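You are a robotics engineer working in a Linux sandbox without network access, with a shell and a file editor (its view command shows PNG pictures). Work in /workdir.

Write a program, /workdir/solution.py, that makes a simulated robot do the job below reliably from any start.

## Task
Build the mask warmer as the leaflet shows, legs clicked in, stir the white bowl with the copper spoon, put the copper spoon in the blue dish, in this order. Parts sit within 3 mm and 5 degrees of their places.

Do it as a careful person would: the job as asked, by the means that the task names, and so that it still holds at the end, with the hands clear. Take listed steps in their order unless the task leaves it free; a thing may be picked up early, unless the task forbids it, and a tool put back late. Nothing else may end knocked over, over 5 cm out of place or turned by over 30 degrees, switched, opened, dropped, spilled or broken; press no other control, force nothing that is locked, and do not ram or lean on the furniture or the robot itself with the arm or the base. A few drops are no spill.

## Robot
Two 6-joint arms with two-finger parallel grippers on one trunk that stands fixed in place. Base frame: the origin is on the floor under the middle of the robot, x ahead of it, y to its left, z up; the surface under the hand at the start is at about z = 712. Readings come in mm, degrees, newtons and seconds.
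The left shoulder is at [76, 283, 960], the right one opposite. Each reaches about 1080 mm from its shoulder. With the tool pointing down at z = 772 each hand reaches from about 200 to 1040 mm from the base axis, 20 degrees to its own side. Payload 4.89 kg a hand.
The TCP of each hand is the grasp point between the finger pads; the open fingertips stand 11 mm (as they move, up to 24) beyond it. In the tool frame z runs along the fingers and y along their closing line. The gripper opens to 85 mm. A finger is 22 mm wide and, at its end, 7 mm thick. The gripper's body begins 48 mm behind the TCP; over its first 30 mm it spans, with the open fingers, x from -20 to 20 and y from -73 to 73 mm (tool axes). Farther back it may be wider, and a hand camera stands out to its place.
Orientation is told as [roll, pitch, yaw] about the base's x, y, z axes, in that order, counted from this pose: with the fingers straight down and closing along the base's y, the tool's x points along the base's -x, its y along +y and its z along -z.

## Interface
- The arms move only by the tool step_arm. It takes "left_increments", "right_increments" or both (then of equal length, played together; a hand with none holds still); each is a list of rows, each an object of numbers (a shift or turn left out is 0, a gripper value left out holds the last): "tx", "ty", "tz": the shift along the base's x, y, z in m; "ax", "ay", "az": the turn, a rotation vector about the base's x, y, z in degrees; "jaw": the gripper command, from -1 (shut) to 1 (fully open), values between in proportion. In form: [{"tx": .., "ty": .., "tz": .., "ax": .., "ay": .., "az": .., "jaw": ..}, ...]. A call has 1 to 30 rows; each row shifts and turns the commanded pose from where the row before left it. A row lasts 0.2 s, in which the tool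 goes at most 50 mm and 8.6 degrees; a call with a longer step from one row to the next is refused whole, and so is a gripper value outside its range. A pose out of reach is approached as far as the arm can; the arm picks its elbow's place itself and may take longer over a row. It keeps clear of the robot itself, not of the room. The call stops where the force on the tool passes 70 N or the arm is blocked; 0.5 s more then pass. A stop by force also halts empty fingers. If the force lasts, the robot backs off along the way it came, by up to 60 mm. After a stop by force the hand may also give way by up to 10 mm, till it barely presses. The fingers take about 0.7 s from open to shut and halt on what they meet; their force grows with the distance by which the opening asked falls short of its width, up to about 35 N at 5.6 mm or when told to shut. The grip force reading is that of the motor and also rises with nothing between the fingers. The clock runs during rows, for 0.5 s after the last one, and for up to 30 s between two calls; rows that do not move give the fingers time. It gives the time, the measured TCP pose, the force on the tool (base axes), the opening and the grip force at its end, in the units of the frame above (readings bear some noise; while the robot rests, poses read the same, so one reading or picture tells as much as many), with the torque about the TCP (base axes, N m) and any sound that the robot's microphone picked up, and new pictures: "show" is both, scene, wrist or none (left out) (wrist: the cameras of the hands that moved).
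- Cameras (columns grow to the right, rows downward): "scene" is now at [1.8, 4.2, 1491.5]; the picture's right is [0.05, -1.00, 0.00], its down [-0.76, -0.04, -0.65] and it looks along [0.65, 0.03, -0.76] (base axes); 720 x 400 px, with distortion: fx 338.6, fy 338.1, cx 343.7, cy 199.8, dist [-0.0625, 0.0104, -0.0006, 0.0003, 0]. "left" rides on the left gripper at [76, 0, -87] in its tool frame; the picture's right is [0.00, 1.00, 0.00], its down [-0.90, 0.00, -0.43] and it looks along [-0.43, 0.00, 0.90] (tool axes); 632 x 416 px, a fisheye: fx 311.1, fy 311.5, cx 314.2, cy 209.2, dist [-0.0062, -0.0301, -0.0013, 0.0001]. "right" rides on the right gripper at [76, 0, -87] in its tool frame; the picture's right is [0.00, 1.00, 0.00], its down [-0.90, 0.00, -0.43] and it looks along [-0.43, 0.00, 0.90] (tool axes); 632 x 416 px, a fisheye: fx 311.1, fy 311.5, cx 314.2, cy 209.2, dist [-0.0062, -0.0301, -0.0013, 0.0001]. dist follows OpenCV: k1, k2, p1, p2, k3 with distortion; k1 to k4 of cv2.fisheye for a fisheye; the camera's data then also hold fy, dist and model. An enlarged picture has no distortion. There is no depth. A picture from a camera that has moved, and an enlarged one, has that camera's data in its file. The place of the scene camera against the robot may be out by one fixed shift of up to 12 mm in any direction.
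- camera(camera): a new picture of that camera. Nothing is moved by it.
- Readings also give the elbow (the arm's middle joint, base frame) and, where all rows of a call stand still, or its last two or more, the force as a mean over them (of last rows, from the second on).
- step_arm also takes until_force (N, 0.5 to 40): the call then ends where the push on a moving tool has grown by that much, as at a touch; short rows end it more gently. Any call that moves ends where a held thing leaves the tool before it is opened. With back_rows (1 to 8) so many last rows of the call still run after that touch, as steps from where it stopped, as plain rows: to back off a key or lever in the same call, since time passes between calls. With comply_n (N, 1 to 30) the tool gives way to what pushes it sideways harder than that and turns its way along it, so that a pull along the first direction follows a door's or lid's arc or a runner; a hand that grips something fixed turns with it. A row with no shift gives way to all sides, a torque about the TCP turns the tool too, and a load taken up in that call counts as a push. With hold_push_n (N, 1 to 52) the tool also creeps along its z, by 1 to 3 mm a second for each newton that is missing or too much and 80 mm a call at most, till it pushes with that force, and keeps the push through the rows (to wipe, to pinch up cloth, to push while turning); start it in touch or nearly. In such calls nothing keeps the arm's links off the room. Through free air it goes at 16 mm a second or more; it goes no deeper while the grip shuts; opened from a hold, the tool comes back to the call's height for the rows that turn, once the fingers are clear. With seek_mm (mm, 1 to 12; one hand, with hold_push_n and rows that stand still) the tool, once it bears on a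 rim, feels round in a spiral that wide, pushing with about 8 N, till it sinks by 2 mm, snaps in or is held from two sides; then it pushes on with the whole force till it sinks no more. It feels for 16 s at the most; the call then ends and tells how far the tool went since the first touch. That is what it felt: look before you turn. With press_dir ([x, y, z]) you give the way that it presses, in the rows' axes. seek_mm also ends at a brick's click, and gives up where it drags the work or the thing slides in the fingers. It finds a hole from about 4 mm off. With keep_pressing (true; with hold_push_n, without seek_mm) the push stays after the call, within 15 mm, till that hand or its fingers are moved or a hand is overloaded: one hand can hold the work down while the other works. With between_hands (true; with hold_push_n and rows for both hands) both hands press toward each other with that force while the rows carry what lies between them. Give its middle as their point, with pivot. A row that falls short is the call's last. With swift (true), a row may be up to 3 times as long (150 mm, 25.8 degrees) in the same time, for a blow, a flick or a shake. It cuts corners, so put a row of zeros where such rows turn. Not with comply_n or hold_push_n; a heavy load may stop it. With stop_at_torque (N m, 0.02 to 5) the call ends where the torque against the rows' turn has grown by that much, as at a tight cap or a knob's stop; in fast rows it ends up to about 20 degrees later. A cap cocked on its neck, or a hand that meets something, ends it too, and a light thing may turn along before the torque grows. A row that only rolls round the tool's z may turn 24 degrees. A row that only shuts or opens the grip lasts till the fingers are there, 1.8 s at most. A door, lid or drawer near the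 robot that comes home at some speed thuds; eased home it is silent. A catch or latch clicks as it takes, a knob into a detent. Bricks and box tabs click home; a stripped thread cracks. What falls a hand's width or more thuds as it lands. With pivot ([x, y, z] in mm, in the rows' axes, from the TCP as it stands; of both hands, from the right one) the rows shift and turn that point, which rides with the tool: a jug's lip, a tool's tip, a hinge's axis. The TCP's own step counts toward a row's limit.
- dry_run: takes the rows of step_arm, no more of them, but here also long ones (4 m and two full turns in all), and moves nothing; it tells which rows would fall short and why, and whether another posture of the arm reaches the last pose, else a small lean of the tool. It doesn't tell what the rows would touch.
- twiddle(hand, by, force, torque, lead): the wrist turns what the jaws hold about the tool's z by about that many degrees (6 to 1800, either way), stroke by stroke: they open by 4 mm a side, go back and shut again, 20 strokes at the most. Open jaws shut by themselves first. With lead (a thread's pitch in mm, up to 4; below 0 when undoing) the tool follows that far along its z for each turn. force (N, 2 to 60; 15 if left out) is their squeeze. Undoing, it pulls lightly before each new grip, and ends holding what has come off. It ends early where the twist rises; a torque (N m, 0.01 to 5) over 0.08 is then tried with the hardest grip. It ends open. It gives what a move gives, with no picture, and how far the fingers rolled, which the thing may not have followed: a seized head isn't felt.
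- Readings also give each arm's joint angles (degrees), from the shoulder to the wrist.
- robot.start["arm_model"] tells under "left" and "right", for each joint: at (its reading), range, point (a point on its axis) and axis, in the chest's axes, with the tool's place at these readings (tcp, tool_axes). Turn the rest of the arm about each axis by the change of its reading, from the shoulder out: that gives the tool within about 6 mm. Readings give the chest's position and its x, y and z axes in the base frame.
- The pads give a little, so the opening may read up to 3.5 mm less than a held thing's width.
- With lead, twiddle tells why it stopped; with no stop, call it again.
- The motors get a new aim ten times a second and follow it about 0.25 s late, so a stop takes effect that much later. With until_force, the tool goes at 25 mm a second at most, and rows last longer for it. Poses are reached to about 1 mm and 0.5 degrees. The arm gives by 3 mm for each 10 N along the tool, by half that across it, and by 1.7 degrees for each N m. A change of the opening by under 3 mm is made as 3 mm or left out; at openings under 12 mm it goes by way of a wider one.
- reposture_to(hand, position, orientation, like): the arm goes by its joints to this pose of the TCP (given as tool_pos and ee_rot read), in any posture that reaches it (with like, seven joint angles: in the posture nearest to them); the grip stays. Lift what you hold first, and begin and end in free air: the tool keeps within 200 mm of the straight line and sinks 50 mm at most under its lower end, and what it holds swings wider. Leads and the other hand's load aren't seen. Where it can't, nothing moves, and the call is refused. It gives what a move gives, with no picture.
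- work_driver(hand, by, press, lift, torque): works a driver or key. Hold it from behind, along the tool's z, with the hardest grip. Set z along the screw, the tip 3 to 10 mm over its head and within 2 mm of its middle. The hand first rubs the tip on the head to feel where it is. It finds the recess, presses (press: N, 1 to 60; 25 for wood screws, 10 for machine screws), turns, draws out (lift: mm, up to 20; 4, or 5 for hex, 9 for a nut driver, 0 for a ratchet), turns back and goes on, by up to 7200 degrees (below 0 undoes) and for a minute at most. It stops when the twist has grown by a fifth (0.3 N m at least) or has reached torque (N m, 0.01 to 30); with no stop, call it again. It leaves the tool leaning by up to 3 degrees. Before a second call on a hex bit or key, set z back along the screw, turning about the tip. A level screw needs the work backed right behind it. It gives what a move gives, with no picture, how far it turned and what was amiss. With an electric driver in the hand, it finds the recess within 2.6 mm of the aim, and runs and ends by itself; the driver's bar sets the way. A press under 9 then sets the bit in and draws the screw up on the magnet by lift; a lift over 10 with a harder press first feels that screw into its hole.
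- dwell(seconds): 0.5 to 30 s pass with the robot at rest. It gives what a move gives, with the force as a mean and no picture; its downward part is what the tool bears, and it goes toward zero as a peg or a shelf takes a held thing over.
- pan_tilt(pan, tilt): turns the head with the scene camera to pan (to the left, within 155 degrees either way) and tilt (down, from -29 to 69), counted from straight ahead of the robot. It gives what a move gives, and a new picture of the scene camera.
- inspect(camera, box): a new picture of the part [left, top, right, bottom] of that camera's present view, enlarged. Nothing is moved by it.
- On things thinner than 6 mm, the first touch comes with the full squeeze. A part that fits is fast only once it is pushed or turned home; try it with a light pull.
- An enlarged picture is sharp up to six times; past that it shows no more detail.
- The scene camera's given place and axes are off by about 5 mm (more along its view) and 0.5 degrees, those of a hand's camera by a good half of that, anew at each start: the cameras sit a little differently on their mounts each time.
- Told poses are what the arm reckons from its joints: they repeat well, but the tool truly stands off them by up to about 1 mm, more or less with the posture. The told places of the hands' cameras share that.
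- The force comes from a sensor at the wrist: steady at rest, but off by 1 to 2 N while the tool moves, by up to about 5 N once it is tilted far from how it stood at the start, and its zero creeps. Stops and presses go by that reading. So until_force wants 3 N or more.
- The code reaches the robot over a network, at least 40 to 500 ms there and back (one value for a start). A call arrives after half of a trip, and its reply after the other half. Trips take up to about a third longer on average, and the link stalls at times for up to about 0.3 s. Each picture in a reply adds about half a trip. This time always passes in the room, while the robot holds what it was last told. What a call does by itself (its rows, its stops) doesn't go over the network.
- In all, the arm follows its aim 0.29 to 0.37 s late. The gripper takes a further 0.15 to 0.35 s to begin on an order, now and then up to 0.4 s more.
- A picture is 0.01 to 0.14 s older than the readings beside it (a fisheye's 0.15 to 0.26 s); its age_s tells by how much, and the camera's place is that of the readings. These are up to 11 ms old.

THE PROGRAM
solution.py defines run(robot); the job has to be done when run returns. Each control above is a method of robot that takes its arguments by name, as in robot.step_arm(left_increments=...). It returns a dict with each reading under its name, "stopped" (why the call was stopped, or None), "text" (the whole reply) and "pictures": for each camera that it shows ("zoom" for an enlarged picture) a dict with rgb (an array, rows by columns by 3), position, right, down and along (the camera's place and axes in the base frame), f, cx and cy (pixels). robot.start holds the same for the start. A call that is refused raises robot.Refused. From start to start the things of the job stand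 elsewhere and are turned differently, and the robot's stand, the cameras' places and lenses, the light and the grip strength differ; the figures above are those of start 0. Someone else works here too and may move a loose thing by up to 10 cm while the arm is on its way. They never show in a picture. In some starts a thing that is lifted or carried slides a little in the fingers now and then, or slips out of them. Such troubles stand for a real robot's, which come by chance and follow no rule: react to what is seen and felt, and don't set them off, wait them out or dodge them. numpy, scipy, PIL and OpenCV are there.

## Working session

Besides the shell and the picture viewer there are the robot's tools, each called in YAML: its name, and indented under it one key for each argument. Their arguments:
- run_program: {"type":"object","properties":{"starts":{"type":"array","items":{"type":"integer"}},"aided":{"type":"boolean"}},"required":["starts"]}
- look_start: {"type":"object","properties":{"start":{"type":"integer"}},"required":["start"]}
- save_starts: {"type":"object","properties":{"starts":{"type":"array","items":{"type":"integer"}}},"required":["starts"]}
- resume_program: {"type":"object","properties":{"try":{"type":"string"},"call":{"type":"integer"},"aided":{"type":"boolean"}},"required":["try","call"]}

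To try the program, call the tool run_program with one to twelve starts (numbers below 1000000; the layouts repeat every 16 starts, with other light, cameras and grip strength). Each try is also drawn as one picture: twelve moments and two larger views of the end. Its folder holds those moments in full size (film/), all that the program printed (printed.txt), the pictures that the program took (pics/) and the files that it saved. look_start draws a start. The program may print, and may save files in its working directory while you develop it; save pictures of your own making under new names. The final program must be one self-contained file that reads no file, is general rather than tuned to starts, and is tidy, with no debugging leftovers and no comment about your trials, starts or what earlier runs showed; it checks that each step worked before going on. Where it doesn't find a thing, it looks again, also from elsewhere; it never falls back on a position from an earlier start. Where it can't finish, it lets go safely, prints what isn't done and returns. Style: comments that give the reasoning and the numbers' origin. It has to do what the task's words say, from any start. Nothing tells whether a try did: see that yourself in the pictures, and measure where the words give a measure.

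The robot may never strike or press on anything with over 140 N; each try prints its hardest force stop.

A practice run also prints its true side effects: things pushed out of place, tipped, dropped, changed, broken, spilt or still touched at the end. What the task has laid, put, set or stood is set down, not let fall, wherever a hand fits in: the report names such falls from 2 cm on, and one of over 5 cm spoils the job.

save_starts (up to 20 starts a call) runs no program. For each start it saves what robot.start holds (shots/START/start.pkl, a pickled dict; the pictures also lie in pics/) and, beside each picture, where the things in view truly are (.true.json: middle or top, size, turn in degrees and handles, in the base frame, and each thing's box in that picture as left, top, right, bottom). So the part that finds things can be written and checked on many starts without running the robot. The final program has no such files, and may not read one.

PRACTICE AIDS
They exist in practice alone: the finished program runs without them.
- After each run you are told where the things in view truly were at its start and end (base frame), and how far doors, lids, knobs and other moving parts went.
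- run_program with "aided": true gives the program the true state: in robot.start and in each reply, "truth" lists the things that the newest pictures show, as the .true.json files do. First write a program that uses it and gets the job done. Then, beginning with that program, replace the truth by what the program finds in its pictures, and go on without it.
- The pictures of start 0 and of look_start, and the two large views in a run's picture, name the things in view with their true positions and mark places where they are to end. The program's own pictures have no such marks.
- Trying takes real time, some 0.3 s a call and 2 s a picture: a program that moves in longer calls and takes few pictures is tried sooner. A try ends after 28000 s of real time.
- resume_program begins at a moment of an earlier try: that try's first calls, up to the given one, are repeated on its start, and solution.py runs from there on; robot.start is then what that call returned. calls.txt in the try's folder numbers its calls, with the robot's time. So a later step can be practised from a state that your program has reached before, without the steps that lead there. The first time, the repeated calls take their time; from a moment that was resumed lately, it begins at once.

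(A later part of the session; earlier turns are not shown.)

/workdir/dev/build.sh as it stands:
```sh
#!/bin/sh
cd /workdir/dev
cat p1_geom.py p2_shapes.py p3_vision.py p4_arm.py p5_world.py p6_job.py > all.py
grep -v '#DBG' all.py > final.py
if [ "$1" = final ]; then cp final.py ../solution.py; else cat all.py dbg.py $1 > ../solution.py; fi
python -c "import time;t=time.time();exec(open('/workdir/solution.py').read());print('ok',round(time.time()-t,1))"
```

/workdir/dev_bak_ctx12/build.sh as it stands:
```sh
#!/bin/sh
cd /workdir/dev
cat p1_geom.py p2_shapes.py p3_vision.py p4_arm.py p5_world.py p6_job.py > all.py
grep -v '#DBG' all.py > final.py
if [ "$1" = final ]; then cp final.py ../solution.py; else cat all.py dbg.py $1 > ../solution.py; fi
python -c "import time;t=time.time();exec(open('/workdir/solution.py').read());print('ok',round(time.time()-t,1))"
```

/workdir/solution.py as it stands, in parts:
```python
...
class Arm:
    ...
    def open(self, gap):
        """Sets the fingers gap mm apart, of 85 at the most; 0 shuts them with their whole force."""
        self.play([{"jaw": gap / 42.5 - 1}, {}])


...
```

```bash
cd /workdir/dev; ./build.sh final; cd ..; wc -l solution.py; awk 'length>120' solution.py; grep -n "DBG\|pickle\|open(\|traceback\|print(\|truth\|\.json" solution.py | grep -v "arm.open(\|def open"; grep -n -i "trial\|start [0-9]\|earlier\|run [0-9]\|starts" solution.py; python -m pyflakes solution.py 2>&1 | head; sed -n 1,100p dev/p2_shapes.py; sed -n 124,177p dev/p2_shapes.py
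```

```text
ok 0.4
1614 solution.py
1567:                print(f"Trouble ({task}): {trouble}")
1608:        print("Not done: the whole job.")
1614:    print("Not done: " + "; ".join(task for task, _ in steps) + "." if steps else "The job is done.")
373:        starts = points + 0.8 * (eye - points) / norm(eye - points, axis=1, keepdims=True)
375:            start = apply(inv(T), starts)
python3.13: No module named pyflakes


# ------------------------------------------------------------------ shapes
# The parts are found by their edges, which hold up under any light. Each shape has its
# origin in the middle of its underside. The sizes were measured in enlarged pictures.

def line(*corners, step=3.0):
    """Points along a chain of corners, each with its direction."""
    rows = []
    for a, b in itertools.pairwise(np.array(corners, float)):
        count = max(1, round(norm(b - a) / step))
        share = (np.arange(count)[:, None] + 0.5) / count
        rows.append(np.hstack([a + share * (b - a), np.tile((b - a) / norm(b - a), (count, 1))]))
    return np.vstack(rows)


def circle(radius, z, x=0.0, y=0.0):
    """Points on a level circle, each with its direction."""
    a = np.linspace(0, 2 * np.pi, int(np.clip(3 * radius, 20, 90)), endpoint=False)
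    c, s = np.cos(a), np.sin(a)
    return np.column_stack([x + radius * c, y + radius * s, z + 0 * a, -s, c, 0 * a])


def oblong(x, y, z, corner=0.0):
    """A rectangle of these half sizes with rounded corners."""
    angles = np.radians(np.linspace(0, 90, 5 if corner else 1))
    ring = [(sx * (x - corner) + corner * np.cos(a + k * np.pi / 2),
             sy * (y - corner) + corner * np.sin(a + k * np.pi / 2), z)
            for k, (sx, sy) in enumerate([(1, 1), (-1, 1), (-1, -1), (1, -1)]) for a in angles]
    return line(*ring, ring[0])


class Box:
    """A solid between two corners."""

    def __init__(self, low, high):
        self.low, self.high = np.minimum(low, high), np.maximum(low, high)

    def crossed(self, start, way):
        """Which of the lines from start to start + way pass through it."""
        a, b = (self.low - start) / way, (self.high - start) / way
        enter, leave = np.minimum(a, b).max(1), np.maximum(a, b).min(1)
        return np.maximum(enter, 0) < np.minimum(leave, 1)

    def points(self):
        """Points on its faces, closer together than a leg is thick."""
        ticks = [np.linspace(a, b, int((b - a) / 9) + 2) for a, b in zip(self.low, self.high)]
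        grid = np.stack(np.meshgrid(*ticks), -1).reshape(-1, 3)
        return grid[((grid == self.low) | (grid == self.high)).any(1)]


class Tube:
    """An upright tube, solid if its inner radius is 0."""

    def __init__(self, inner, outer, low, high):
        self.inner, self.outer, self.low, self.high = inner, outer, low, high

    def crossed(self, start, way):
        """Which of the lines from start to start + way pass through its wall."""
        ends = np.clip((np.array([[self.low], [self.high]]) - start[:, 2]) / way[:, 2], 0, 1)
        first, last = ends.min(0), ends.max(0)
        nearest = -(start[:, :2] * way[:, :2]).sum(1) / (way[:, :2] ** 2).sum(1)
        radii = [norm(start[:, :2] + t[:, None] * way[:, :2], axis=1)
                 for t in (first, last, np.clip(nearest, first, last))]
        return (first < last) & (radii[2] < self.outer) & (np.maximum(*radii[:2]) >= self.inner)

    def points(self):
        """Points on its two rims."""
        return np.vstack([circle(self.outer, z)[:, :3] for z in (self.low, self.high)])


class Shape:
    """edges: points with directions. solids: what hides edges. walls: round walls, whose outline
    depends on the viewpoint, as (radius, z) below and above. period: the turn after which it
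    looks the same (0 if round). colour: a test that should hold at the points of patch, and not
    at those of halo. least: the share of its edges that shows under any light."""

    def __init__(self, name, edges, solids=(), walls=(), period=0, colour=None, patch=None, halo=(), least=0.6):
        self.name, self.edges = name, np.vstack(edges)
        self.solids, self.walls, self.period, self.least = solids, walls, period, least
        self.colour, self.patch, self.halo = colour, patch, np.reshape(halo, (-1, 3))
        self.radius = norm(self.edges[:, :2], axis=1).max()
        self.points = np.vstack([self.edges[::3, :3], *(solid.points() for solid in solids)])
        self.height = self.points[:, 2].max()
        self.size = norm(self.points - self.height / 2 * UP, axis=1).max()

    def middle(self, T):
        return apply(T, self.height / 2 * UP)

    def outline(self, T, eye):
        """The edges as seen from the point eye, in the shape's own frame."""
        eye = apply(inv(T), eye)
        rows = [self.edges]
        for (r0, z0), (r1, z1) in self.walls:
            slope = (r1 - r0) / (z1 - z0)
            reach = (r0 + slope * (eye[2] - z0)) / max(norm(eye[:2]), 1e-6)
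            if abs(reach) < 1:
                for side in (-1, 1):
                    a = np.arctan2(eye[1], eye[0]) + side * np.arccos(reach)
                    out = np.array([np.cos(a), np.sin(a), 0])

def stripes(a, b, *sides):
    """Points from a to b, set off along y by each of the sides."""
    return np.vstack([line(a, b)[:, :3] + (0, side, 0) for side in sides])


# Colours are told against the table around the thing, which takes the light's own colour out:
# how much lighter, redder (red over green) and yellower (green over blue), in logarithms.
# The limits are wide, since colour only has to tell apart things whose outlines are alike.
def glass_red(light, red, yellow):
    return (light < -0.2) & (red > 0.26)


def wax(light, red, yellow):
    return (light > 0.02) & (red < 0.09) & (yellow - red > 0.08)


def golden(light, red, yellow):
    return yellow > 0.3


def blue(light, red, yellow):
    return red + yellow < -0.3


def slate(light, red, yellow):
    return (light < -0.1) & (red + yellow < -0.15)


def walnut(light, red, yellow):
    return (light < -0.2) & (red > 0)


def copper(light, red, yellow):
    return red > 0.11


# The legs' holes in the base and the plate, and those in the block. Solids are a little smaller
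# than the parts, so that they don't hide the parts' own edges.
SOCKETS = [(x, y) for x in (-52, 52) for y in (-52, 52)]
SLOTS = [(x, 0) for x in (-75, -25, 25, 75)]
BASE = Shape("base", [oblong(75, 75, 20), circle(25, 20)] + [circle(4.5, 20, *s) for s in SOCKETS],
             [Box((-74, -74, 0), (74, 74, 19.5))], period=90,
             colour=slate, patch=disc(35, 65, 20))
BLOCK = Shape("leg block", [oblong(100, 25, 20), oblong(100, 25, 2)], [Box((-99.5, -24.5, 0), (99.5, 24.5, 19.5))],
              period=180, colour=walnut, patch=oblong(92, 18, 20)[::2, :3], least=0.5)
CUP = Shape("cup", [circle(24, 30), circle(21, 30), circle(24, 0)], [Tube(21.5, 23.5, 0, 29.5)],
            [((24, 0), (24, 30))], colour=glass_red, patch=disc(17, 22, 30), least=0.7)
CANDLE = Shape("candle", [circle(18.9, 39.3), circle(18.9, 1)], [Tube(0, 18.4, 0, 39)],
               [((19, 1), (19, 39))], colour=wax, patch=disc(5, 14, 40), least=0.7)
LEG = Shape("leg", [circle(7, 11), circle(7, 76.8), circle(3, 77.5), circle(1.2, 89.5)[::2]],
            [Tube(0, 3.5, 0, 11), Tube(0, 6.7, 11, 76.8), Tube(0, 2.7, 77, 85.8)],
            [((7, 11), (7, 76.8)), ((3, 77), (3, 85.8)), ((3, 85.8), (1.2, 89.5))], colour=golden, least=0.56,
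            patch=stripes((0, 0, 15), (0, 0, 73), -3, 3), halo=stripes((0, 0, 15), (0, 0, 73), -14, 14))
```

```bash
cd /workdir; python - <<'E'
import ast,re,collections
src=open('solution.py').read(); t=ast.parse(src)
defs=set()
for n in ast.walk(t):
    if isinstance(n,(ast.FunctionDef,ast.ClassDef)): defs.add(n.name)
    if isinstance(n,ast.Name) and isinstance(n.ctx,ast.Store): defs.add(n.id)
    if isinstance(n,ast.Attribute) and isinstance(n.ctx,ast.Store): defs.add(n.attr)
    if isinstance(n,ast.alias): defs.add(n.asname or n.name)
use=collections.Counter()
for n in ast.walk(t):
    if isinstance(n,ast.Name) and isinstance(n.ctx,ast.Load): use[n.id]+=1
    if isinstance(n,ast.Attribute) and isinstance(n.ctx,ast.Load): use[n.attr]+=1
print('unused:',sorted(d for d in defs if not use[d]))
E
cp solution.py /workdir/final_ctx12.py
```

```text
unused: ['_', 'run']
```

run_program:
  starts: [197,198,199,200,201,202,203,204,205,206,207,208]

```text
start 197: the program ran to its end; ended at 785 s after 300 calls; force stops 0; side effects: none; picture: runs/068_start197/film.png
truly, at the start (base frame, mm): red candle cup middle [396.0, -48.0, 727.0], turned 104.0 degrees; beeswax candle middle [502.0, 161.0, 732.0], turned 141.0 degrees; warming plate middle [808.0, 85.0, 721.0], turned -137.0 degrees; white bowl middle [537.0, -183.0, 744.0], turned 62.0 degrees; brass leg middle [781.0, 356.0, 765.0], turned -25.0 degrees; brass leg middle [760.0, 311.0, 765.0], turned -25.0 degrees; brass leg middle [739.0, 265.0, 765.0], turned -25.0 degrees; brass leg middle [718.0, 220.0, 765.0], turned -25.0 degrees; copper spoon middle [557.0, 87.0, 720.0], turned 44.0 degrees; blue dish top [386.0, -249.0, 715.0], turned -41.0 degrees; blue dish middle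 [386.0, -249.0, 719.0], turned -41.0 degrees; leg block middle [749.0, 288.0, 722.0], turned -115.0 degrees; warmer base middle [626.0, -4.0, 722.0], turned -135.0 degrees; leaflet middle [857.0, -153.0, 845.0], turned -136.0 degrees; flat oil bottle middle [371.0, -389.0, 721.0], turned -55.0 degrees; wrapped shea bar middle [305.0, -333.0, 722.0], turned -127.0 degrees
truly, at the end (base frame, mm): red candle cup middle [626.0, -4.0, 734.0], turned 120.0 degrees; beeswax candle middle [626.0, -5.0, 743.0], turned 126.0 degrees; warming plate middle [626.0, -5.0, 807.0], turned -135.0 degrees; white bowl middle [625.0, -3.0, 835.0], turned 74.0 degrees; brass leg middle [553.0, -4.0, 766.0], turned -57.0 degrees; brass leg middle [627.0, 69.0, 766.0], turned -61.0 degrees; brass leg middle [627.0, -78.0, 766.0], turned -76.0 degrees; brass leg middle [700.0, -4.0, 766.0], turned -76.0 degrees; copper spoon middle [385.0, -249.0, 724.0], turned 142.0 degrees; blue dish top [386.0, -249.0, 715.0], turned -41.0 degrees; second window handle middle [661.0, -652.0, 1077.0], turned to 0.0 degrees (shut 0.0, open 90.0); second window sash middle [522.0, -898.0, 1390.0], turned to 0.0 degrees (shut 0.0, open 80.0); pink gift box left front ear middle [266.0, -536.0, 713.0], turned to -0.0 degrees (shut 90.0, open 0.0)
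truly, parts that move: second window handle turns from 0 (shut) to 90 (open) degrees: 0 at the start, 0 to 0 on the way, 0 at the end; second window sash turns from 0 (shut) to 80 (open) degrees: 0 at the start, 0 to 0 on the way, 0 at the end; pink gift box left front ear turns from 90 (shut) to 0 (open) degrees: -0 at the start, -0 to -0 on the way, -0 at the end; pink gift box inner wall turns from 90 (shut) to 0 (open) degrees: 0 at the start, 0 to 0 on the way, 0 at the end; pink gift box wall top turns from 90 (shut) to 0 (open) degrees: -0 at the start, -0 to -0 on the way, -0 at the end
The job is done.

start 198: the program ran to its end; ended at 913 s after 337 calls; force stops 0; side effects: none; picture: runs/068_start198/film.png
truly, at the start (base frame, mm): red candle cup middle [394.0, -53.0, 727.0], turned -57.0 degrees; beeswax candle middle [433.0, 25.0, 732.0], turned 4.0 degrees; warming plate middle [803.0, 92.0, 721.0], turned -146.0 degrees; white bowl middle [547.0, -179.0, 744.0], turned 115.0 degrees; brass leg middle [767.0, 299.0, 765.0], turned -31.0 degrees; brass leg middle [741.0, 256.0, 765.0], turned -31.0 degrees; brass leg middle [715.0, 213.0, 765.0], turned -31.0 degrees; brass leg middle [690.0, 170.0, 765.0], turned -31.0 degrees; copper spoon middle [578.0, 76.0, 720.0], turned 41.0 degrees; blue dish top [367.0, -253.0, 715.0], turned -43.0 degrees; leaflet middle [783.0, -269.0, 845.0], turned -129.0 degrees; second window handle middle [696.0, -688.0, 1077.0], turned to 0.0 degrees (shut 0.0, open 90.0); leg block middle [728.0, 234.0, 722.0], turned -121.0 degrees; warmer base middle [662.0, -40.0, 722.0], turned -135.0 degrees
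truly, at the end (base frame, mm): red candle cup middle [661.0, -40.0, 734.0], turned -42.0 degrees; beeswax candle middle [661.0, -40.0, 743.0], turned -3.0 degrees; warming plate middle [661.0, -40.0, 807.0], turned -135.0 degrees; white bowl middle [661.0, -41.0, 835.0], turned 128.0 degrees; brass leg middle [588.0, -40.0, 766.0], turned -57.0 degrees; brass leg middle [662.0, 34.0, 766.0], turned -64.0 degrees; brass leg middle [662.0, -113.0, 766.0], turned -79.0 degrees; brass leg middle [735.0, -40.0, 766.0], turned -78.0 degrees; copper spoon middle [365.0, -250.0, 724.0], turned -42.0 degrees; blue dish top [367.0, -253.0, 715.0], turned -43.0 degrees; second window handle middle [696.0, -688.0, 1077.0], turned to 0.0 degrees (shut 0.0, open 90.0); pink gift box left front ear middle [301.0, -571.0, 713.0], turned to -0.0 degrees (shut 90.0, open 0.0); pink gift box left side middle [232.0, -640.0, 713.0], turned to 0.0 degrees (shut 90.0, open 0.0)
truly, parts that move: second window handle turns from 0 (shut) to 90 (open) degrees: 0 at the start, 0 to 0 on the way, 0 at the end; pink gift box left front ear turns from 90 (shut) to 0 (open) degrees: -0 at the start, -0 to -0 on the way, -0 at the end; pink gift box left side turns from 90 (shut) to 0 (open) degrees: 0 at the start, 0 to 0 on the way, 0 at the end; pink gift box inner wall turns from 90 (shut) to 0 (open) degrees: 0 at the start, 0 to 0 on the way, 0 at the end; pink gift box wall top turns from 90 (shut) to 0 (open) degrees: -0 at the start, -0 to -0 on the way, -0 at the end; pink gift box right front ear turns from 90 (shut) to 0 (open) degrees: -0 at the start, -0 to -0 on the way, -0 at the end
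Trouble (lay the spoon in the dish): the spoon has slipped out or turned over
Trouble (lay the spoon in the dish): the spoon has slipped out or turned over
Trouble (lay the spoon in the dish): there is no room to take the spoon
Trouble (lay the spoon in the dish): the fingers did not shut on the spoon
The job is done.

start 199: the program ran to its end; ended at 927 s after 371 calls; force stops 0; side effects: none; picture: runs/068_start199/film.png
truly, at the start (base frame, mm): red candle cup middle [435.0, -36.0, 727.0], turned -125.0 degrees; beeswax candle middle [483.0, 76.0, 732.0], turned 111.0 degrees; warming plate middle [874.0, 86.0, 721.0], turned 122.0 degrees; white bowl middle [595.0, -152.0, 744.0], turned -1.0 degrees; brass leg middle [839.0, 327.0, 765.0], turned -35.0 degrees; brass leg middle [811.0, 286.0, 765.0], turned -35.0 degrees; brass leg middle [782.0, 245.0, 765.0], turned -35.0 degrees; brass leg middle [754.0, 204.0, 765.0], turned -35.0 degrees; copper spoon middle [631.0, 128.0, 720.0], turned 58.0 degrees; blue dish top [370.0, -168.0, 715.0], turned -34.0 degrees; leaflet middle [879.0, -202.0, 845.0], turned -136.0 degrees; flat oil bottle middle [441.0, -389.0, 721.0], turned -55.0 degrees; blue dish middle [370.0, -168.0, 719.0], turned -34.0 degrees; warmer base middle [697.0, -4.0, 722.0], turned -135.0 degrees; wrapped shea bar middle [375.0, -333.0, 722.0], turned -127.0 degrees; leg block middle [797.0, 266.0, 722.0], turned -125.0 degrees
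truly, at the end (base frame, mm): red candle cup middle [698.0, -5.0, 734.0], turned -107.0 degrees; beeswax candle middle [698.0, -6.0, 743.0], turned 110.0 degrees; warming plate middle [697.0, -5.0, 807.0], turned 135.0 degrees; white bowl middle [696.0, -6.0, 835.0], turned 14.0 degrees; brass leg middle [623.0, -5.0, 766.0], turned -76.0 degrees; brass leg middle [697.0, 69.0, 766.0], turned -68.0 degrees; brass leg middle [697.0, -78.0, 766.0], turned -58.0 degrees; copper spoon middle [369.0, -169.0, 724.0], turned 146.0 degrees; blue dish top [370.0, -168.0, 715.0], turned -34.0 degrees; second window handle middle [732.0, -652.0, 1077.0], turned to 0.0 degrees (shut 0.0, open 90.0); pink gift box left side middle [268.0, -605.0, 713.0], turned to 0.0 degrees (shut 90.0, open 0.0); pink gift box left front ear middle [336.0, -536.0, 713.0], turned to -0.0 degrees (shut 90.0, open 0.0)
truly, parts that move: second window handle turns from 0 (shut) to 90 (open) degrees: 0 at the start, 0 to 0 on the way, 0 at the end; pink gift box left side turns from 90 (shut) to 0 (open) degrees: 0 at the start, 0 to 0 on the way, 0 at the end; pink gift box left front ear turns from 90 (shut) to 0 (open) degrees: -0 at the start, -0 to -0 on the way, -0 at the end; pink gift box inner wall turns from 90 (shut) to 0 (open) degrees: 0 at the start, 0 to 0 on the way, 0 at the end; pink gift box wall top turns from 90 (shut) to 0 (open) degrees: -0 at the start, -0 to -0 on the way, -0 at the end; pink gift box right front ear turns from 90 (shut) to 0 (open) degrees: -0 at the start, -0 to -0 on the way, -0 at the end
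Trouble (set the cup in the base): the cup is no longer there
Trouble (click in leg 1): the leg has slid down in the fingers
Trouble (click in leg 2): stopped in row 4 (left hand): the held thing left the tool; the commanded pose is now the measured one
The job is done.

start 200: the program ran to its end; ended at 801 s after 308 calls; force stops 0; side effects: none; picture: runs/068_start200/film.png
truly, at the start (base frame, mm): red candle cup middle [549.0, -94.0, 727.0], turned 27.0 degrees; beeswax candle middle [464.0, -51.0, 732.0], turned 40.0 degrees; warming plate middle [997.0, 149.0, 721.0], turned 74.0 degrees; white bowl middle [685.0, -172.0, 744.0], turned 158.0 degrees; brass leg middle [921.0, 298.0, 765.0], turned -38.0 degrees; brass leg middle [891.0, 258.0, 765.0], turned -38.0 degrees; brass leg middle [860.0, 219.0, 765.0], turned -38.0 degrees; brass leg middle [829.0, 179.0, 765.0], turned -38.0 degrees; copper spoon middle [627.0, 135.0, 720.0], turned 41.0 degrees; blue dish top [553.0, -272.0, 715.0], turned -52.0 degrees; blue dish middle [553.0, -272.0, 719.0], turned -52.0 degrees; flat oil bottle middle [512.0, -389.0, 721.0], turned -55.0 degrees; wrapped shea bar middle [446.0, -333.0, 722.0], turned -127.0 degrees; honey tin middle [383.0, -276.0, 722.0], turned -135.0 degrees; warmer base middle [768.0, -4.0, 722.0], turned -135.0 degrees; leaflet middle [968.0, -198.0, 845.0], turned -134.0 degrees
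truly, at the end (base frame, mm): red candle cup middle [767.0, -5.0, 734.0], turned 42.0 degrees; beeswax candle middle [767.0, -5.0, 743.0], turned 72.0 degrees; warming plate middle [768.0, -4.0, 807.0], turned 45.0 degrees; white bowl middle [769.0, -4.0, 835.0], turned 172.0 degrees; brass leg middle [694.0, -4.0, 766.0], turned -76.0 degrees; brass leg middle [768.0, 69.0, 766.0], turned -61.0 degrees; brass leg middle [768.0, -78.0, 766.0], turned -76.0 degrees; brass leg middle [841.0, -4.0, 766.0], turned -61.0 degrees; copper spoon middle [551.0, -270.0, 724.0], turned -54.0 degrees; blue dish top [553.0, -272.0, 715.0], turned -52.0 degrees; pink gift box left side middle [338.0, -605.0, 713.0], turned to 0.0 degrees (shut 90.0, open 0.0); pink gift box left back ear middle [271.0, -672.0, 713.0], turned to 0.0 degrees (shut 90.0, open 0.0)
truly, parts that move: pink gift box left side turns from 90 (shut) to 0 (open) degrees: 0 at the start, 0 to 0 on the way, 0 at the end; pink gift box left back ear turns from 90 (shut) to 0 (open) degrees: 0 at the start, 0 to 0 on the way, 0 at the end; pink gift box inner wall turns from 90 (shut) to 0 (open) degrees: 0 at the start, 0 to 0 on the way, 0 at the end; pink gift box right front ear turns from 90 (shut) to 0 (open) degrees: -0 at the start, -0 to -0 on the way, -0 at the end; pink gift box wall top turns from 90 (shut) to 0 (open) degrees: -0 at the start, -0 to -0 on the way, -0 at the end
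Trouble (set the candle in the cup): the candle is no longer there
Trouble (set the bowl in the ring): the bowl has slid down in the fingers
The job is done.

start 201: the program ran to its end; ended at 640 s after 269 calls; force stops 0; side effects: none; picture: runs/068_start201/film.png
truly, at the start (base frame, mm): red candle cup middle [364.0, -101.0, 727.0], turned 2.0 degrees; beeswax candle middle [446.0, -68.0, 732.0], turned -54.0 degrees; warming plate middle [820.0, 42.0, 721.0], turned -74.0 degrees; white bowl middle [545.0, -258.0, 744.0], turned 34.0 degrees; brass leg middle [759.0, 237.0, 765.0], turned -36.0 degrees; brass leg middle [729.0, 196.0, 765.0], turned -36.0 degrees; brass leg middle [699.0, 156.0, 765.0], turned -36.0 degrees; brass leg middle [670.0, 116.0, 765.0], turned -36.0 degrees; copper spoon middle [515.0, 52.0, 720.0], turned 64.0 degrees; blue dish top [324.0, -249.0, 715.0], turned -38.0 degrees; leaflet middle [867.0, -258.0, 845.0], turned -132.0 degrees; leg block middle [714.0, 176.0, 722.0], turned -126.0 degrees; warmer base middle [626.0, -75.0, 722.0], turned -135.0 degrees; white spray top middle [1001.0, 243.0, 776.0], turned -45.0 degrees
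truly, at the end (base frame, mm): red candle cup middle [626.0, -75.0, 734.0], turned 19.0 degrees; beeswax candle middle [625.0, -76.0, 743.0], turned -39.0 degrees; warming plate middle [625.0, -75.0, 807.0], turned -45.0 degrees; white bowl middle [625.0, -74.0, 835.0], turned 48.0 degrees; brass leg middle [553.0, -75.0, 766.0], turned -59.0 degrees; brass leg middle [626.0, -1.0, 766.0], turned -78.0 degrees; brass leg middle [626.0, -149.0, 766.0], turned -77.0 degrees; copper spoon middle [323.0, -245.0, 724.0], turned 142.0 degrees; blue dish top [324.0, -249.0, 715.0], turned -38.0 degrees; second window handle middle [661.0, -723.0, 1077.0], turned to 0.0 degrees (shut 0.0, open 90.0); pink gift box left front ear middle [266.0, -606.0, 713.0], turned to -0.0 degrees (shut 90.0, open 0.0)
truly, parts that move: pink gift box left front ear turns from 90 (shut) to 0 (open) degrees: -0 at the start, -0 to -0 on the way, -0 at the end; pink gift box inner wall turns from 90 (shut) to 0 (open) degrees: 0 at the start, 0 to 0 on the way, 0 at the end; second window handle turns from 0 (shut) to 90 (open) degrees: 0 at the start, 0 to 0 on the way, 0 at the end; pink gift box wall top turns from 90 (shut) to 0 (open) degrees: -0 at the start, -0 to -0 on the way, -0 at the end
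The job is done.

start 202: the program ran to its end; ended at 769 s after 320 calls; force stops 0; side effects: none; picture: runs/068_start202/film.png
truly, at the start (base frame, mm): red candle cup middle [508.0, -147.0, 727.0], turned -2.0 degrees; beeswax candle middle [447.0, -202.0, 732.0], turned 143.0 degrees; warming plate middle [829.0, 2.0, 721.0], turned 165.0 degrees; white bowl middle [581.0, -288.0, 744.0], turned 46.0 degrees; brass leg middle [795.0, 226.0, 765.0], turned -31.0 degrees; brass leg middle [770.0, 183.0, 765.0], turned -31.0 degrees; brass leg middle [744.0, 140.0, 765.0], turned -31.0 degrees; brass leg middle [718.0, 98.0, 765.0], turned -31.0 degrees; copper spoon middle [589.0, -28.0, 720.0], turned 41.0 degrees; blue dish top [435.0, -330.0, 715.0], turned -41.0 degrees; leaflet middle [831.0, -346.0, 845.0], turned -128.0 degrees; blue dish middle [435.0, -330.0, 719.0], turned -41.0 degrees; flat oil bottle middle [442.0, -530.0, 721.0], turned -55.0 degrees; warmer base middle [697.0, -145.0, 722.0], turned -135.0 degrees; wrapped shea bar middle [376.0, -474.0, 722.0], turned -127.0 degrees; leg block middle [757.0, 162.0, 722.0], turned -121.0 degrees
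truly, at the end (base frame, mm): red candle cup middle [697.0, -144.0, 734.0], turned 5.0 degrees; beeswax candle middle [696.0, -145.0, 743.0], turned 154.0 degrees; warming plate middle [695.0, -144.0, 807.0], turned 135.0 degrees; white bowl middle [696.0, -144.0, 835.0], turned 60.0 degrees; brass leg middle [622.0, -145.0, 766.0], turned -58.0 degrees; brass leg middle [696.0, -71.0, 766.0], turned -79.0 degrees; brass leg middle [696.0, -218.0, 766.0], turned -79.0 degrees; copper spoon middle [432.0, -324.0, 724.0], turned -40.0 degrees; blue dish top [435.0, -330.0, 715.0], turned -41.0 degrees; pink gift box left front ear middle [337.0, -677.0, 713.0], turned to -0.0 degrees (shut 90.0, open 0.0); pink gift box wall top middle [277.0, -581.0, 713.0], turned to -0.0 degrees (shut 90.0, open 0.0); pink gift box inner wall middle [296.0, -561.0, 713.0], turned to 0.0 degrees (shut 90.0, open 0.0); pink gift box front wall middle [257.0, -600.0, 713.0], turned to -0.0 degrees (shut 90.0, open 0.0); second window handle middle [732.0, -793.0, 1077.0], turned to 0.0 degrees (shut 0.0, open 90.0)
truly, parts that move: pink gift box left front ear turns from 90 (shut) to 0 (open) degrees: -0 at the start, -0 to -0 on the way, -0 at the end; pink gift box wall top turns from 90 (shut) to 0 (open) degrees: -0 at the start, -0 to -0 on the way, -0 at the end; pink gift box inner wall turns from 90 (shut) to 0 (open) degrees: 0 at the start, 0 to 0 on the way, 0 at the end; pink gift box front wall turns from 90 (shut) to 0 (open) degrees: -0 at the start, -0 to -0 on the way, -0 at the end; second window handle turns from 0 (shut) to 90 (open) degrees: 0 at the start, 0 to 0 on the way, 0 at the end
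Trouble (set the cup in the base): the cup is no longer there
Trouble (lay the spoon in the dish): the spoon has slipped out or turned over
Trouble (lay the spoon in the dish): the spoon has slipped out or turned over
The job is done.

start 203: the program ran to its end; ended at 623 s after 262 calls; force stops 0; side effects: none; picture: runs/068_start203/film.png
truly, at the start (base frame, mm): red candle cup middle [701.0, 137.0, 727.0], turned 115.0 degrees; beeswax candle middle [605.0, -158.0, 732.0], turned 97.0 degrees; warming plate middle [1019.0, 161.0, 721.0], turned -64.0 degrees; white bowl middle [717.0, -220.0, 744.0], turned -47.0 degrees; brass leg middle [881.0, 272.0, 765.0], turned -52.0 degrees; brass leg middle [841.0, 242.0, 765.0], turned -52.0 degrees; brass leg middle [802.0, 211.0, 765.0], turned -52.0 degrees; brass leg middle [762.0, 181.0, 765.0], turned -52.0 degrees; copper spoon middle [572.0, -8.0, 720.0], turned -143.0 degrees; blue dish top [488.0, -209.0, 715.0], turned -43.0 degrees; flat oil bottle middle [512.0, -389.0, 721.0], turned -55.0 degrees; blue dish middle [488.0, -209.0, 719.0], turned -43.0 degrees; wrapped shea bar middle [446.0, -333.0, 722.0], turned -127.0 degrees; honey tin middle [383.0, -276.0, 722.0], turned -135.0 degrees; pink gift box inner wall middle [366.0, -420.0, 713.0], turned to 0.0 degrees (shut 90.0, open 0.0); second window handle middle [803.0, -652.0, 1077.0], turned to 0.0 degrees (shut 0.0, open 90.0)
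truly, at the end (base frame, mm): red candle cup middle [768.0, -5.0, 734.0], turned 85.0 degrees; beeswax candle middle [766.0, -4.0, 743.0], turned 112.0 degrees; warming plate middle [769.0, -5.0, 807.0], turned -135.0 degrees; white bowl middle [768.0, -4.0, 835.0], turned -60.0 degrees; brass leg middle [694.0, -4.0, 766.0], turned -77.0 degrees; brass leg middle [768.0, 69.0, 766.0], turned -62.0 degrees; brass leg middle [768.0, -78.0, 766.0], turned -77.0 degrees; brass leg middle [842.0, -4.0, 766.0], turned -61.0 degrees; copper spoon middle [487.0, -209.0, 724.0], turned 137.0 degrees; blue dish top [488.0, -209.0, 715.0], turned -43.0 degrees; pink gift box left side middle [338.0, -605.0, 713.0], turned to 0.0 degrees (shut 90.0, open 0.0); pink gift box left back ear middle [271.0, -672.0, 713.0], turned to 0.0 degrees (shut 90.0, open 0.0)
truly, parts that move: pink gift box inner wall turns from 90 (shut) to 0 (open) degrees: 0 at the start, 0 to 0 on the way, 0 at the end; second window handle turns from 0 (shut) to 90 (open) degrees: 0 at the start, 0 to 0 on the way, 0 at the end; pink gift box left side turns from 90 (shut) to 0 (open) degrees: 0 at the start, 0 to 0 on the way, 0 at the end; pink gift box left back ear turns from 90 (shut) to 0 (open) degrees: 0 at the start, 0 to 0 on the way, 0 at the end; pink gift box wall top turns from 90 (shut) to 0 (open) degrees: -0 at the start, -0 to -0 on the way, -0 at the end
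The job is done.

start 204: the program ran to its end; ended at 667 s after 269 calls; force stops 0; side effects: none; picture: runs/068_start204/film.png
truly, at the start (base frame, mm): red candle cup middle [538.0, 78.0, 727.0], turned 156.0 degrees; beeswax candle middle [586.0, -28.0, 732.0], turned -114.0 degrees; warming plate middle [965.0, 187.0, 721.0], turned -45.0 degrees; white bowl middle [684.0, -110.0, 744.0], turned 173.0 degrees; brass leg middle [912.0, 399.0, 765.0], turned -27.0 degrees; brass leg middle [889.0, 354.0, 765.0], turned -27.0 degrees; brass leg middle [866.0, 310.0, 765.0], turned -27.0 degrees; brass leg middle [843.0, 266.0, 765.0], turned -27.0 degrees; copper spoon middle [668.0, 203.0, 720.0], turned -110.0 degrees; blue dish top [486.0, -116.0, 715.0], turned -47.0 degrees; blue dish middle [486.0, -116.0, 719.0], turned -47.0 degrees; warmer base middle [768.0, 66.0, 722.0], turned -135.0 degrees; leaflet middle [966.0, -155.0, 845.0], turned -128.0 degrees; flat oil bottle middle [512.0, -318.0, 721.0], turned -55.0 degrees; wrapped shea bar middle [446.0, -262.0, 722.0], turned -127.0 degrees; honey tin middle [383.0, -206.0, 722.0], turned -135.0 degrees
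truly, at the end (base frame, mm): red candle cup middle [768.0, 66.0, 734.0], turned 156.0 degrees; beeswax candle middle [768.0, 66.0, 743.0], turned -91.0 degrees; warming plate middle [768.0, 67.0, 807.0], turned -135.0 degrees; white bowl middle [767.0, 67.0, 835.0], turned -172.0 degrees; brass leg middle [694.0, 66.0, 766.0], turned -45.0 degrees; brass leg middle [768.0, 140.0, 766.0], turned -61.0 degrees; brass leg middle [768.0, -7.0, 766.0], turned -61.0 degrees; brass leg middle [841.0, 67.0, 766.0], turned -61.0 degrees; copper spoon middle [487.0, -115.0, 724.0], turned 132.0 degrees; blue dish top [486.0, -116.0, 715.0], turned -47.0 degrees; pink gift box left back ear middle [271.0, -601.0, 713.0], turned to 0.0 degrees (shut 90.0, open 0.0); pink gift box left side middle [338.0, -534.0, 713.0], turned to 0.0 degrees (shut 90.0, open 0.0)
truly, parts that move: pink gift box left back ear turns from 90 (shut) to 0 (open) degrees: 0 at the start, 0 to 0 on the way, 0 at the end; pink gift box left side turns from 90 (shut) to 0 (open) degrees: 0 at the start, 0 to 0 on the way, 0 at the end; pink gift box inner wall turns from 90 (shut) to 0 (open) degrees: 0 at the start, 0 to 0 on the way, 0 at the end; pink gift box right front ear turns from 90 (shut) to 0 (open) degrees: -0 at the start, -0 to -0 on the way, -0 at the end; pink gift box wall top turns from 90 (shut) to 0 (open) degrees: -0 at the start, -0 to -0 on the way, -0 at the end
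The job is done.

start 205: the program ran to its end; ended at 791 s after 330 calls; force stops 0; side effects: none; picture: runs/068_start205/film.png
truly, at the start (base frame, mm): red candle cup middle [586.0, -27.0, 727.0], turned -84.0 degrees; beeswax candle middle [579.0, -226.0, 732.0], turned -135.0 degrees; warming plate middle [957.0, 68.0, 721.0], turned -103.0 degrees; white bowl middle [702.0, -264.0, 744.0], turned -30.0 degrees; brass leg middle [871.0, 288.0, 765.0], turned -25.0 degrees; brass leg middle [850.0, 243.0, 765.0], turned -25.0 degrees; brass leg middle [828.0, 197.0, 765.0], turned -25.0 degrees; brass leg middle [807.0, 152.0, 765.0], turned -25.0 degrees; copper spoon middle [684.0, 79.0, 720.0], turned 176.0 degrees; blue dish top [495.0, -288.0, 715.0], turned -52.0 degrees; blue dish middle [495.0, -288.0, 719.0], turned -52.0 degrees; honey tin middle [383.0, -347.0, 722.0], turned -135.0 degrees; wrapped shea bar middle [446.0, -404.0, 722.0], turned -127.0 degrees; flat oil bottle middle [512.0, -460.0, 721.0], turned -55.0 degrees
truly, at the end (base frame, mm): red candle cup middle [767.0, -75.0, 734.0], turned -85.0 degrees; beeswax candle middle [767.0, -76.0, 743.0], turned -120.0 degrees; warming plate middle [767.0, -75.0, 807.0], turned -135.0 degrees; white bowl middle [768.0, -76.0, 835.0], turned -44.0 degrees; brass leg middle [694.0, -75.0, 766.0], turned -57.0 degrees; brass leg middle [767.0, -1.0, 766.0], turned -62.0 degrees; brass leg middle [768.0, -149.0, 766.0], turned -79.0 degrees; brass leg middle [841.0, -75.0, 766.0], turned -76.0 degrees; copper spoon middle [497.0, -290.0, 724.0], turned -52.0 degrees; blue dish top [495.0, -288.0, 715.0], turned -52.0 degrees; pink gift box left side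 middle [338.0, -675.0, 713.0], turned to 0.0 degrees (shut 90.0, open 0.0); pink gift box middle [260.0, -597.0, 713.0], turned 135.0 degrees; pink gift box left front ear middle [407.0, -606.0, 713.0], turned to -0.0 degrees (shut 90.0, open 0.0); pink gift box front wall middle [328.0, -529.0, 713.0], turned to -0.0 degrees (shut 90.0, open 0.0); pink gift box wall top middle [347.0, -510.0, 713.0], turned to -0.0 degrees (shut 90.0, open 0.0)
truly, parts that move: pink gift box left side turns from 90 (shut) to 0 (open) degrees: 0 at the start, 0 to 0 on the way, 0 at the end; pink gift box left front ear turns from 90 (shut) to 0 (open) degrees: -0 at the start, -0 to -0 on the way, -0 at the end; pink gift box front wall turns from 90 (shut) to 0 (open) degrees: -0 at the start, -0 to -0 on the way, -0 at the end; pink gift box wall top turns from 90 (shut) to 0 (open) degrees: -0 at the start, -0 to -0 on the way, -0 at the end; pink gift box inner wall turns from 90 (shut) to 0 (open) degrees: 0 at the start, 0 to 0 on the way, 0 at the end; pink gift box right front ear turns from 90 (shut) to 0 (open) degrees: -0 at the start, -0 to -0 on the way, -0 at the end
Trouble (stir the bowl): the spoon is no longer there
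The job is done.

start 206: the program ran to its end; ended at 679 s after 289 calls; force stops 0; side effects: none; picture: runs/068_start206/film.png
truly, at the start (base frame, mm): red candle cup middle [606.0, 62.0, 727.0], turned 113.0 degrees; beeswax candle middle [457.0, -58.0, 732.0], turned 109.0 degrees; warming plate middle [994.0, 86.0, 721.0], turned 139.0 degrees; white bowl middle [657.0, -145.0, 744.0], turned -30.0 degrees; brass leg middle [894.0, 324.0, 765.0], turned -22.0 degrees; brass leg middle [875.0, 278.0, 765.0], turned -22.0 degrees; brass leg middle [857.0, 231.0, 765.0], turned -22.0 degrees; brass leg middle [838.0, 185.0, 765.0], turned -22.0 degrees; copper spoon middle [704.0, 61.0, 720.0], turned 46.0 degrees; blue dish top [553.0, -244.0, 715.0], turned -41.0 degrees; blue dish middle [553.0, -244.0, 719.0], turned -41.0 degrees; leaflet middle [898.0, -267.0, 845.0], turned -138.0 degrees; wrapped shea bar middle [482.0, -368.0, 722.0], turned -127.0 degrees; flat oil bottle middle [547.0, -424.0, 721.0], turned -55.0 degrees; warmer base middle [803.0, -40.0, 722.0], turned -135.0 degrees; honey tin middle [418.0, -312.0, 722.0], turned -135.0 degrees
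truly, at the end (base frame, mm): red candle cup middle [802.0, -40.0, 734.0], turned 98.0 degrees; beeswax candle middle [803.0, -40.0, 743.0], turned 136.0 degrees; warming plate middle [803.0, -40.0, 807.0], turned 135.0 degrees; white bowl middle [803.0, -40.0, 835.0], turned -14.0 degrees; brass leg middle [730.0, -40.0, 766.0], turned -57.0 degrees; brass leg middle [803.0, 34.0, 766.0], turned -64.0 degrees; brass leg middle [803.0, -113.0, 766.0], turned -82.0 degrees; brass leg middle [877.0, -40.0, 766.0], turned -42.0 degrees; copper spoon middle [551.0, -244.0, 724.0], turned -42.0 degrees; blue dish top [553.0, -244.0, 715.0], turned -41.0 degrees; pink gift box left side middle [374.0, -640.0, 713.0], turned to 0.0 degrees (shut 90.0, open 0.0); pink gift box middle [295.0, -562.0, 713.0], turned 135.0 degrees; pink gift box left back ear middle [306.0, -707.0, 713.0], turned to 0.0 degrees (shut 90.0, open 0.0); pink gift box back wall middle [228.0, -629.0, 713.0], turned to -0.0 degrees (shut 90.0, open 0.0)
truly, parts that move: pink gift box left side turns from 90 (shut) to 0 (open) degrees: 0 at the start, 0 to 0 on the way, 0 at the end; pink gift box left back ear turns from 90 (shut) to 0 (open) degrees: 0 at the start, 0 to 0 on the way, 0 at the end; pink gift box back wall turns from 90 (shut) to 0 (open) degrees: -0 at the start, -0 to -0 on the way, -0 at the end; pink gift box right front ear turns from 90 (shut) to 0 (open) degrees: -0 at the start, -0 to -0 on the way, -0 at the end; pink gift box inner wall turns from 90 (shut) to 0 (open) degrees: 0 at the start, 0 to 0 on the way, 0 at the end; pink gift box wall top turns from 90 (shut) to 0 (open) degrees: -0 at the start, -0 to -0 on the way, -0 at the end
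Trouble (set the candle in the cup): stopped in row 10 (left hand): the held thing left the tool; the commanded pose is now the measured one
The job is done.

start 207: the program ran to its end; ended at 590 s after 263 calls; force stops 0; side effects: none; picture: runs/068_start207/film.png
truly, at the start (base frame, mm): red candle cup middle [489.0, 11.0, 727.0], turned -105.0 degrees; beeswax candle middle [463.0, -78.0, 732.0], turned 138.0 degrees; warming plate middle [902.0, 134.0, 721.0], turned -153.0 degrees; white bowl middle [596.0, -160.0, 744.0], turned -44.0 degrees; brass leg middle [839.0, 287.0, 765.0], turned -38.0 degrees; brass leg middle [808.0, 248.0, 765.0], turned -38.0 degrees; brass leg middle [778.0, 208.0, 765.0], turned -38.0 degrees; brass leg middle [747.0, 169.0, 765.0], turned -38.0 degrees; copper spoon middle [597.0, 102.0, 720.0], turned -132.0 degrees; blue dish top [421.0, -207.0, 715.0], turned -54.0 degrees; blue dish middle [421.0, -207.0, 719.0], turned -54.0 degrees; wrapped shea bar middle [375.0, -333.0, 722.0], turned -127.0 degrees; flat oil bottle middle [441.0, -389.0, 721.0], turned -55.0 degrees; honey tin middle [312.0, -276.0, 722.0], turned -135.0 degrees
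truly, at the end (base frame, mm): red candle cup middle [696.0, -4.0, 734.0], turned -106.0 degrees; beeswax candle middle [696.0, -5.0, 743.0], turned 152.0 degrees; warming plate middle [696.0, -5.0, 807.0], turned -135.0 degrees; white bowl middle [695.0, -5.0, 835.0], turned -30.0 degrees; brass leg middle [623.0, -4.0, 766.0], turned -78.0 degrees; brass leg middle [697.0, 69.0, 766.0], turned -64.0 degrees; brass leg middle [696.0, -78.0, 766.0], turned -80.0 degrees; copper spoon middle [419.0, -206.0, 724.0], turned 126.0 degrees; blue dish top [421.0, -207.0, 715.0], turned -54.0 degrees; second window handle middle [732.0, -652.0, 1077.0], turned to 0.0 degrees (shut 0.0, open 90.0); pink gift box left side middle [268.0, -605.0, 713.0], turned to 0.0 degrees (shut 90.0, open 0.0); pink gift box left front ear middle [336.0, -536.0, 713.0], turned to -0.0 degrees (shut 90.0, open 0.0)
truly, parts that move: second window handle turns from 0 (shut) to 90 (open) degrees: 0 at the start, 0 to 0 on the way, 0 at the end; pink gift box left side turns from 90 (shut) to 0 (open) degrees: 0 at the start, 0 to 0 on the way, 0 at the end; pink gift box left front ear turns from 90 (shut) to 0 (open) degrees: -0 at the start, -0 to -0 on the way, -0 at the end; pink gift box inner wall turns from 90 (shut) to 0 (open) degrees: 0 at the start, 0 to 0 on the way, 0 at the end; pink gift box wall top turns from 90 (shut) to 0 (open) degrees: -0 at the start, -0 to -0 on the way, -0 at the end
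The job is done.

start 208: the program ran to its end; ended at 666 s after 287 calls; force stops 0; side effects: none; picture: runs/068_start208/film.png
truly, at the start (base frame, mm): red candle cup middle [580.0, -33.0, 727.0], turned 127.0 degrees; beeswax candle middle [462.0, -5.0, 732.0], turned 83.0 degrees; warming plate middle [963.0, 150.0, 721.0], turned 45.0 degrees; white bowl middle [645.0, -150.0, 744.0], turned -42.0 degrees; brass leg middle [901.0, 318.0, 765.0], turned -69.0 degrees; brass leg middle [854.0, 300.0, 765.0], turned -69.0 degrees; brass leg middle [808.0, 282.0, 765.0], turned -69.0 degrees; brass leg middle [761.0, 263.0, 765.0], turned -69.0 degrees; copper spoon middle [648.0, 102.0, 720.0], turned 61.0 degrees; blue dish top [536.0, -241.0, 715.0], turned -39.0 degrees; blue dish middle [536.0, -241.0, 719.0], turned -39.0 degrees; wrapped shea bar middle [446.0, -333.0, 722.0], turned -127.0 degrees; honey tin middle [383.0, -276.0, 722.0], turned -135.0 degrees; warmer base middle [768.0, -4.0, 722.0], turned -135.0 degrees; flat oil bottle middle [512.0, -389.0, 721.0], turned -55.0 degrees; leg block middle [831.0, 291.0, 722.0], turned -159.0 degrees
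truly, at the end (base frame, mm): red candle cup middle [768.0, -4.0, 734.0], turned 142.0 degrees; beeswax candle middle [769.0, -4.0, 743.0], turned 97.0 degrees; warming plate middle [769.0, -4.0, 807.0], turned -45.0 degrees; white bowl middle [768.0, -4.0, 835.0], turned -28.0 degrees; brass leg middle [694.0, -4.0, 766.0], turned -107.0 degrees; brass leg middle [768.0, 69.0, 766.0], turned -92.0 degrees; brass leg middle [768.0, -78.0, 766.0], turned -107.0 degrees; brass leg middle [842.0, -4.0, 766.0], turned -68.0 degrees; copper spoon middle [538.0, -242.0, 724.0], turned -38.0 degrees; blue dish top [536.0, -241.0, 715.0], turned -39.0 degrees; pink gift box left side middle [338.0, -605.0, 713.0], turned to 0.0 degrees (shut 90.0, open 0.0); pink gift box left back ear middle [271.0, -672.0, 713.0], turned to 0.0 degrees (shut 90.0, open 0.0)
truly, parts that move: pink gift box left side turns from 90 (shut) to 0 (open) degrees: 0 at the start, 0 to 0 on the way, 0 at the end; pink gift box left back ear turns from 90 (shut) to 0 (open) degrees: 0 at the start, 0 to 0 on the way, 0 at the end; pink gift box inner wall turns from 90 (shut) to 0 (open) degrees: 0 at the start, 0 to 0 on the way, 0 at the end; pink gift box wall top turns from 90 (shut) to 0 (open) degrees: -0 at the start, -0 to -0 on the way, -0 at the end
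Trouble (set the cup in the base): stopped in row 10 (left hand): the held thing left the tool; the commanded pose is now the measured one
The job is done.
```

```bash
cd /workdir; cmp solution.py final_ctx12.py && echo same; ls runs | tail -15; ls runs/068_start198; ls runs/068_start198/pics | tail -8
```

```text
same
067_start194
067_start195
067_start196
068_start197
068_start198
068_start199
068_start200
068_start201
068_start202
068_start203
068_start204
068_start205
068_start206
068_start207
068_start208
calls.txt
film
film.png
pics
printed.txt
solution.py
372_left.json
372_left.png
373_left.json
373_left.png
381_left.json
381_left.png
384_zoom.json
384_zoom.png
```

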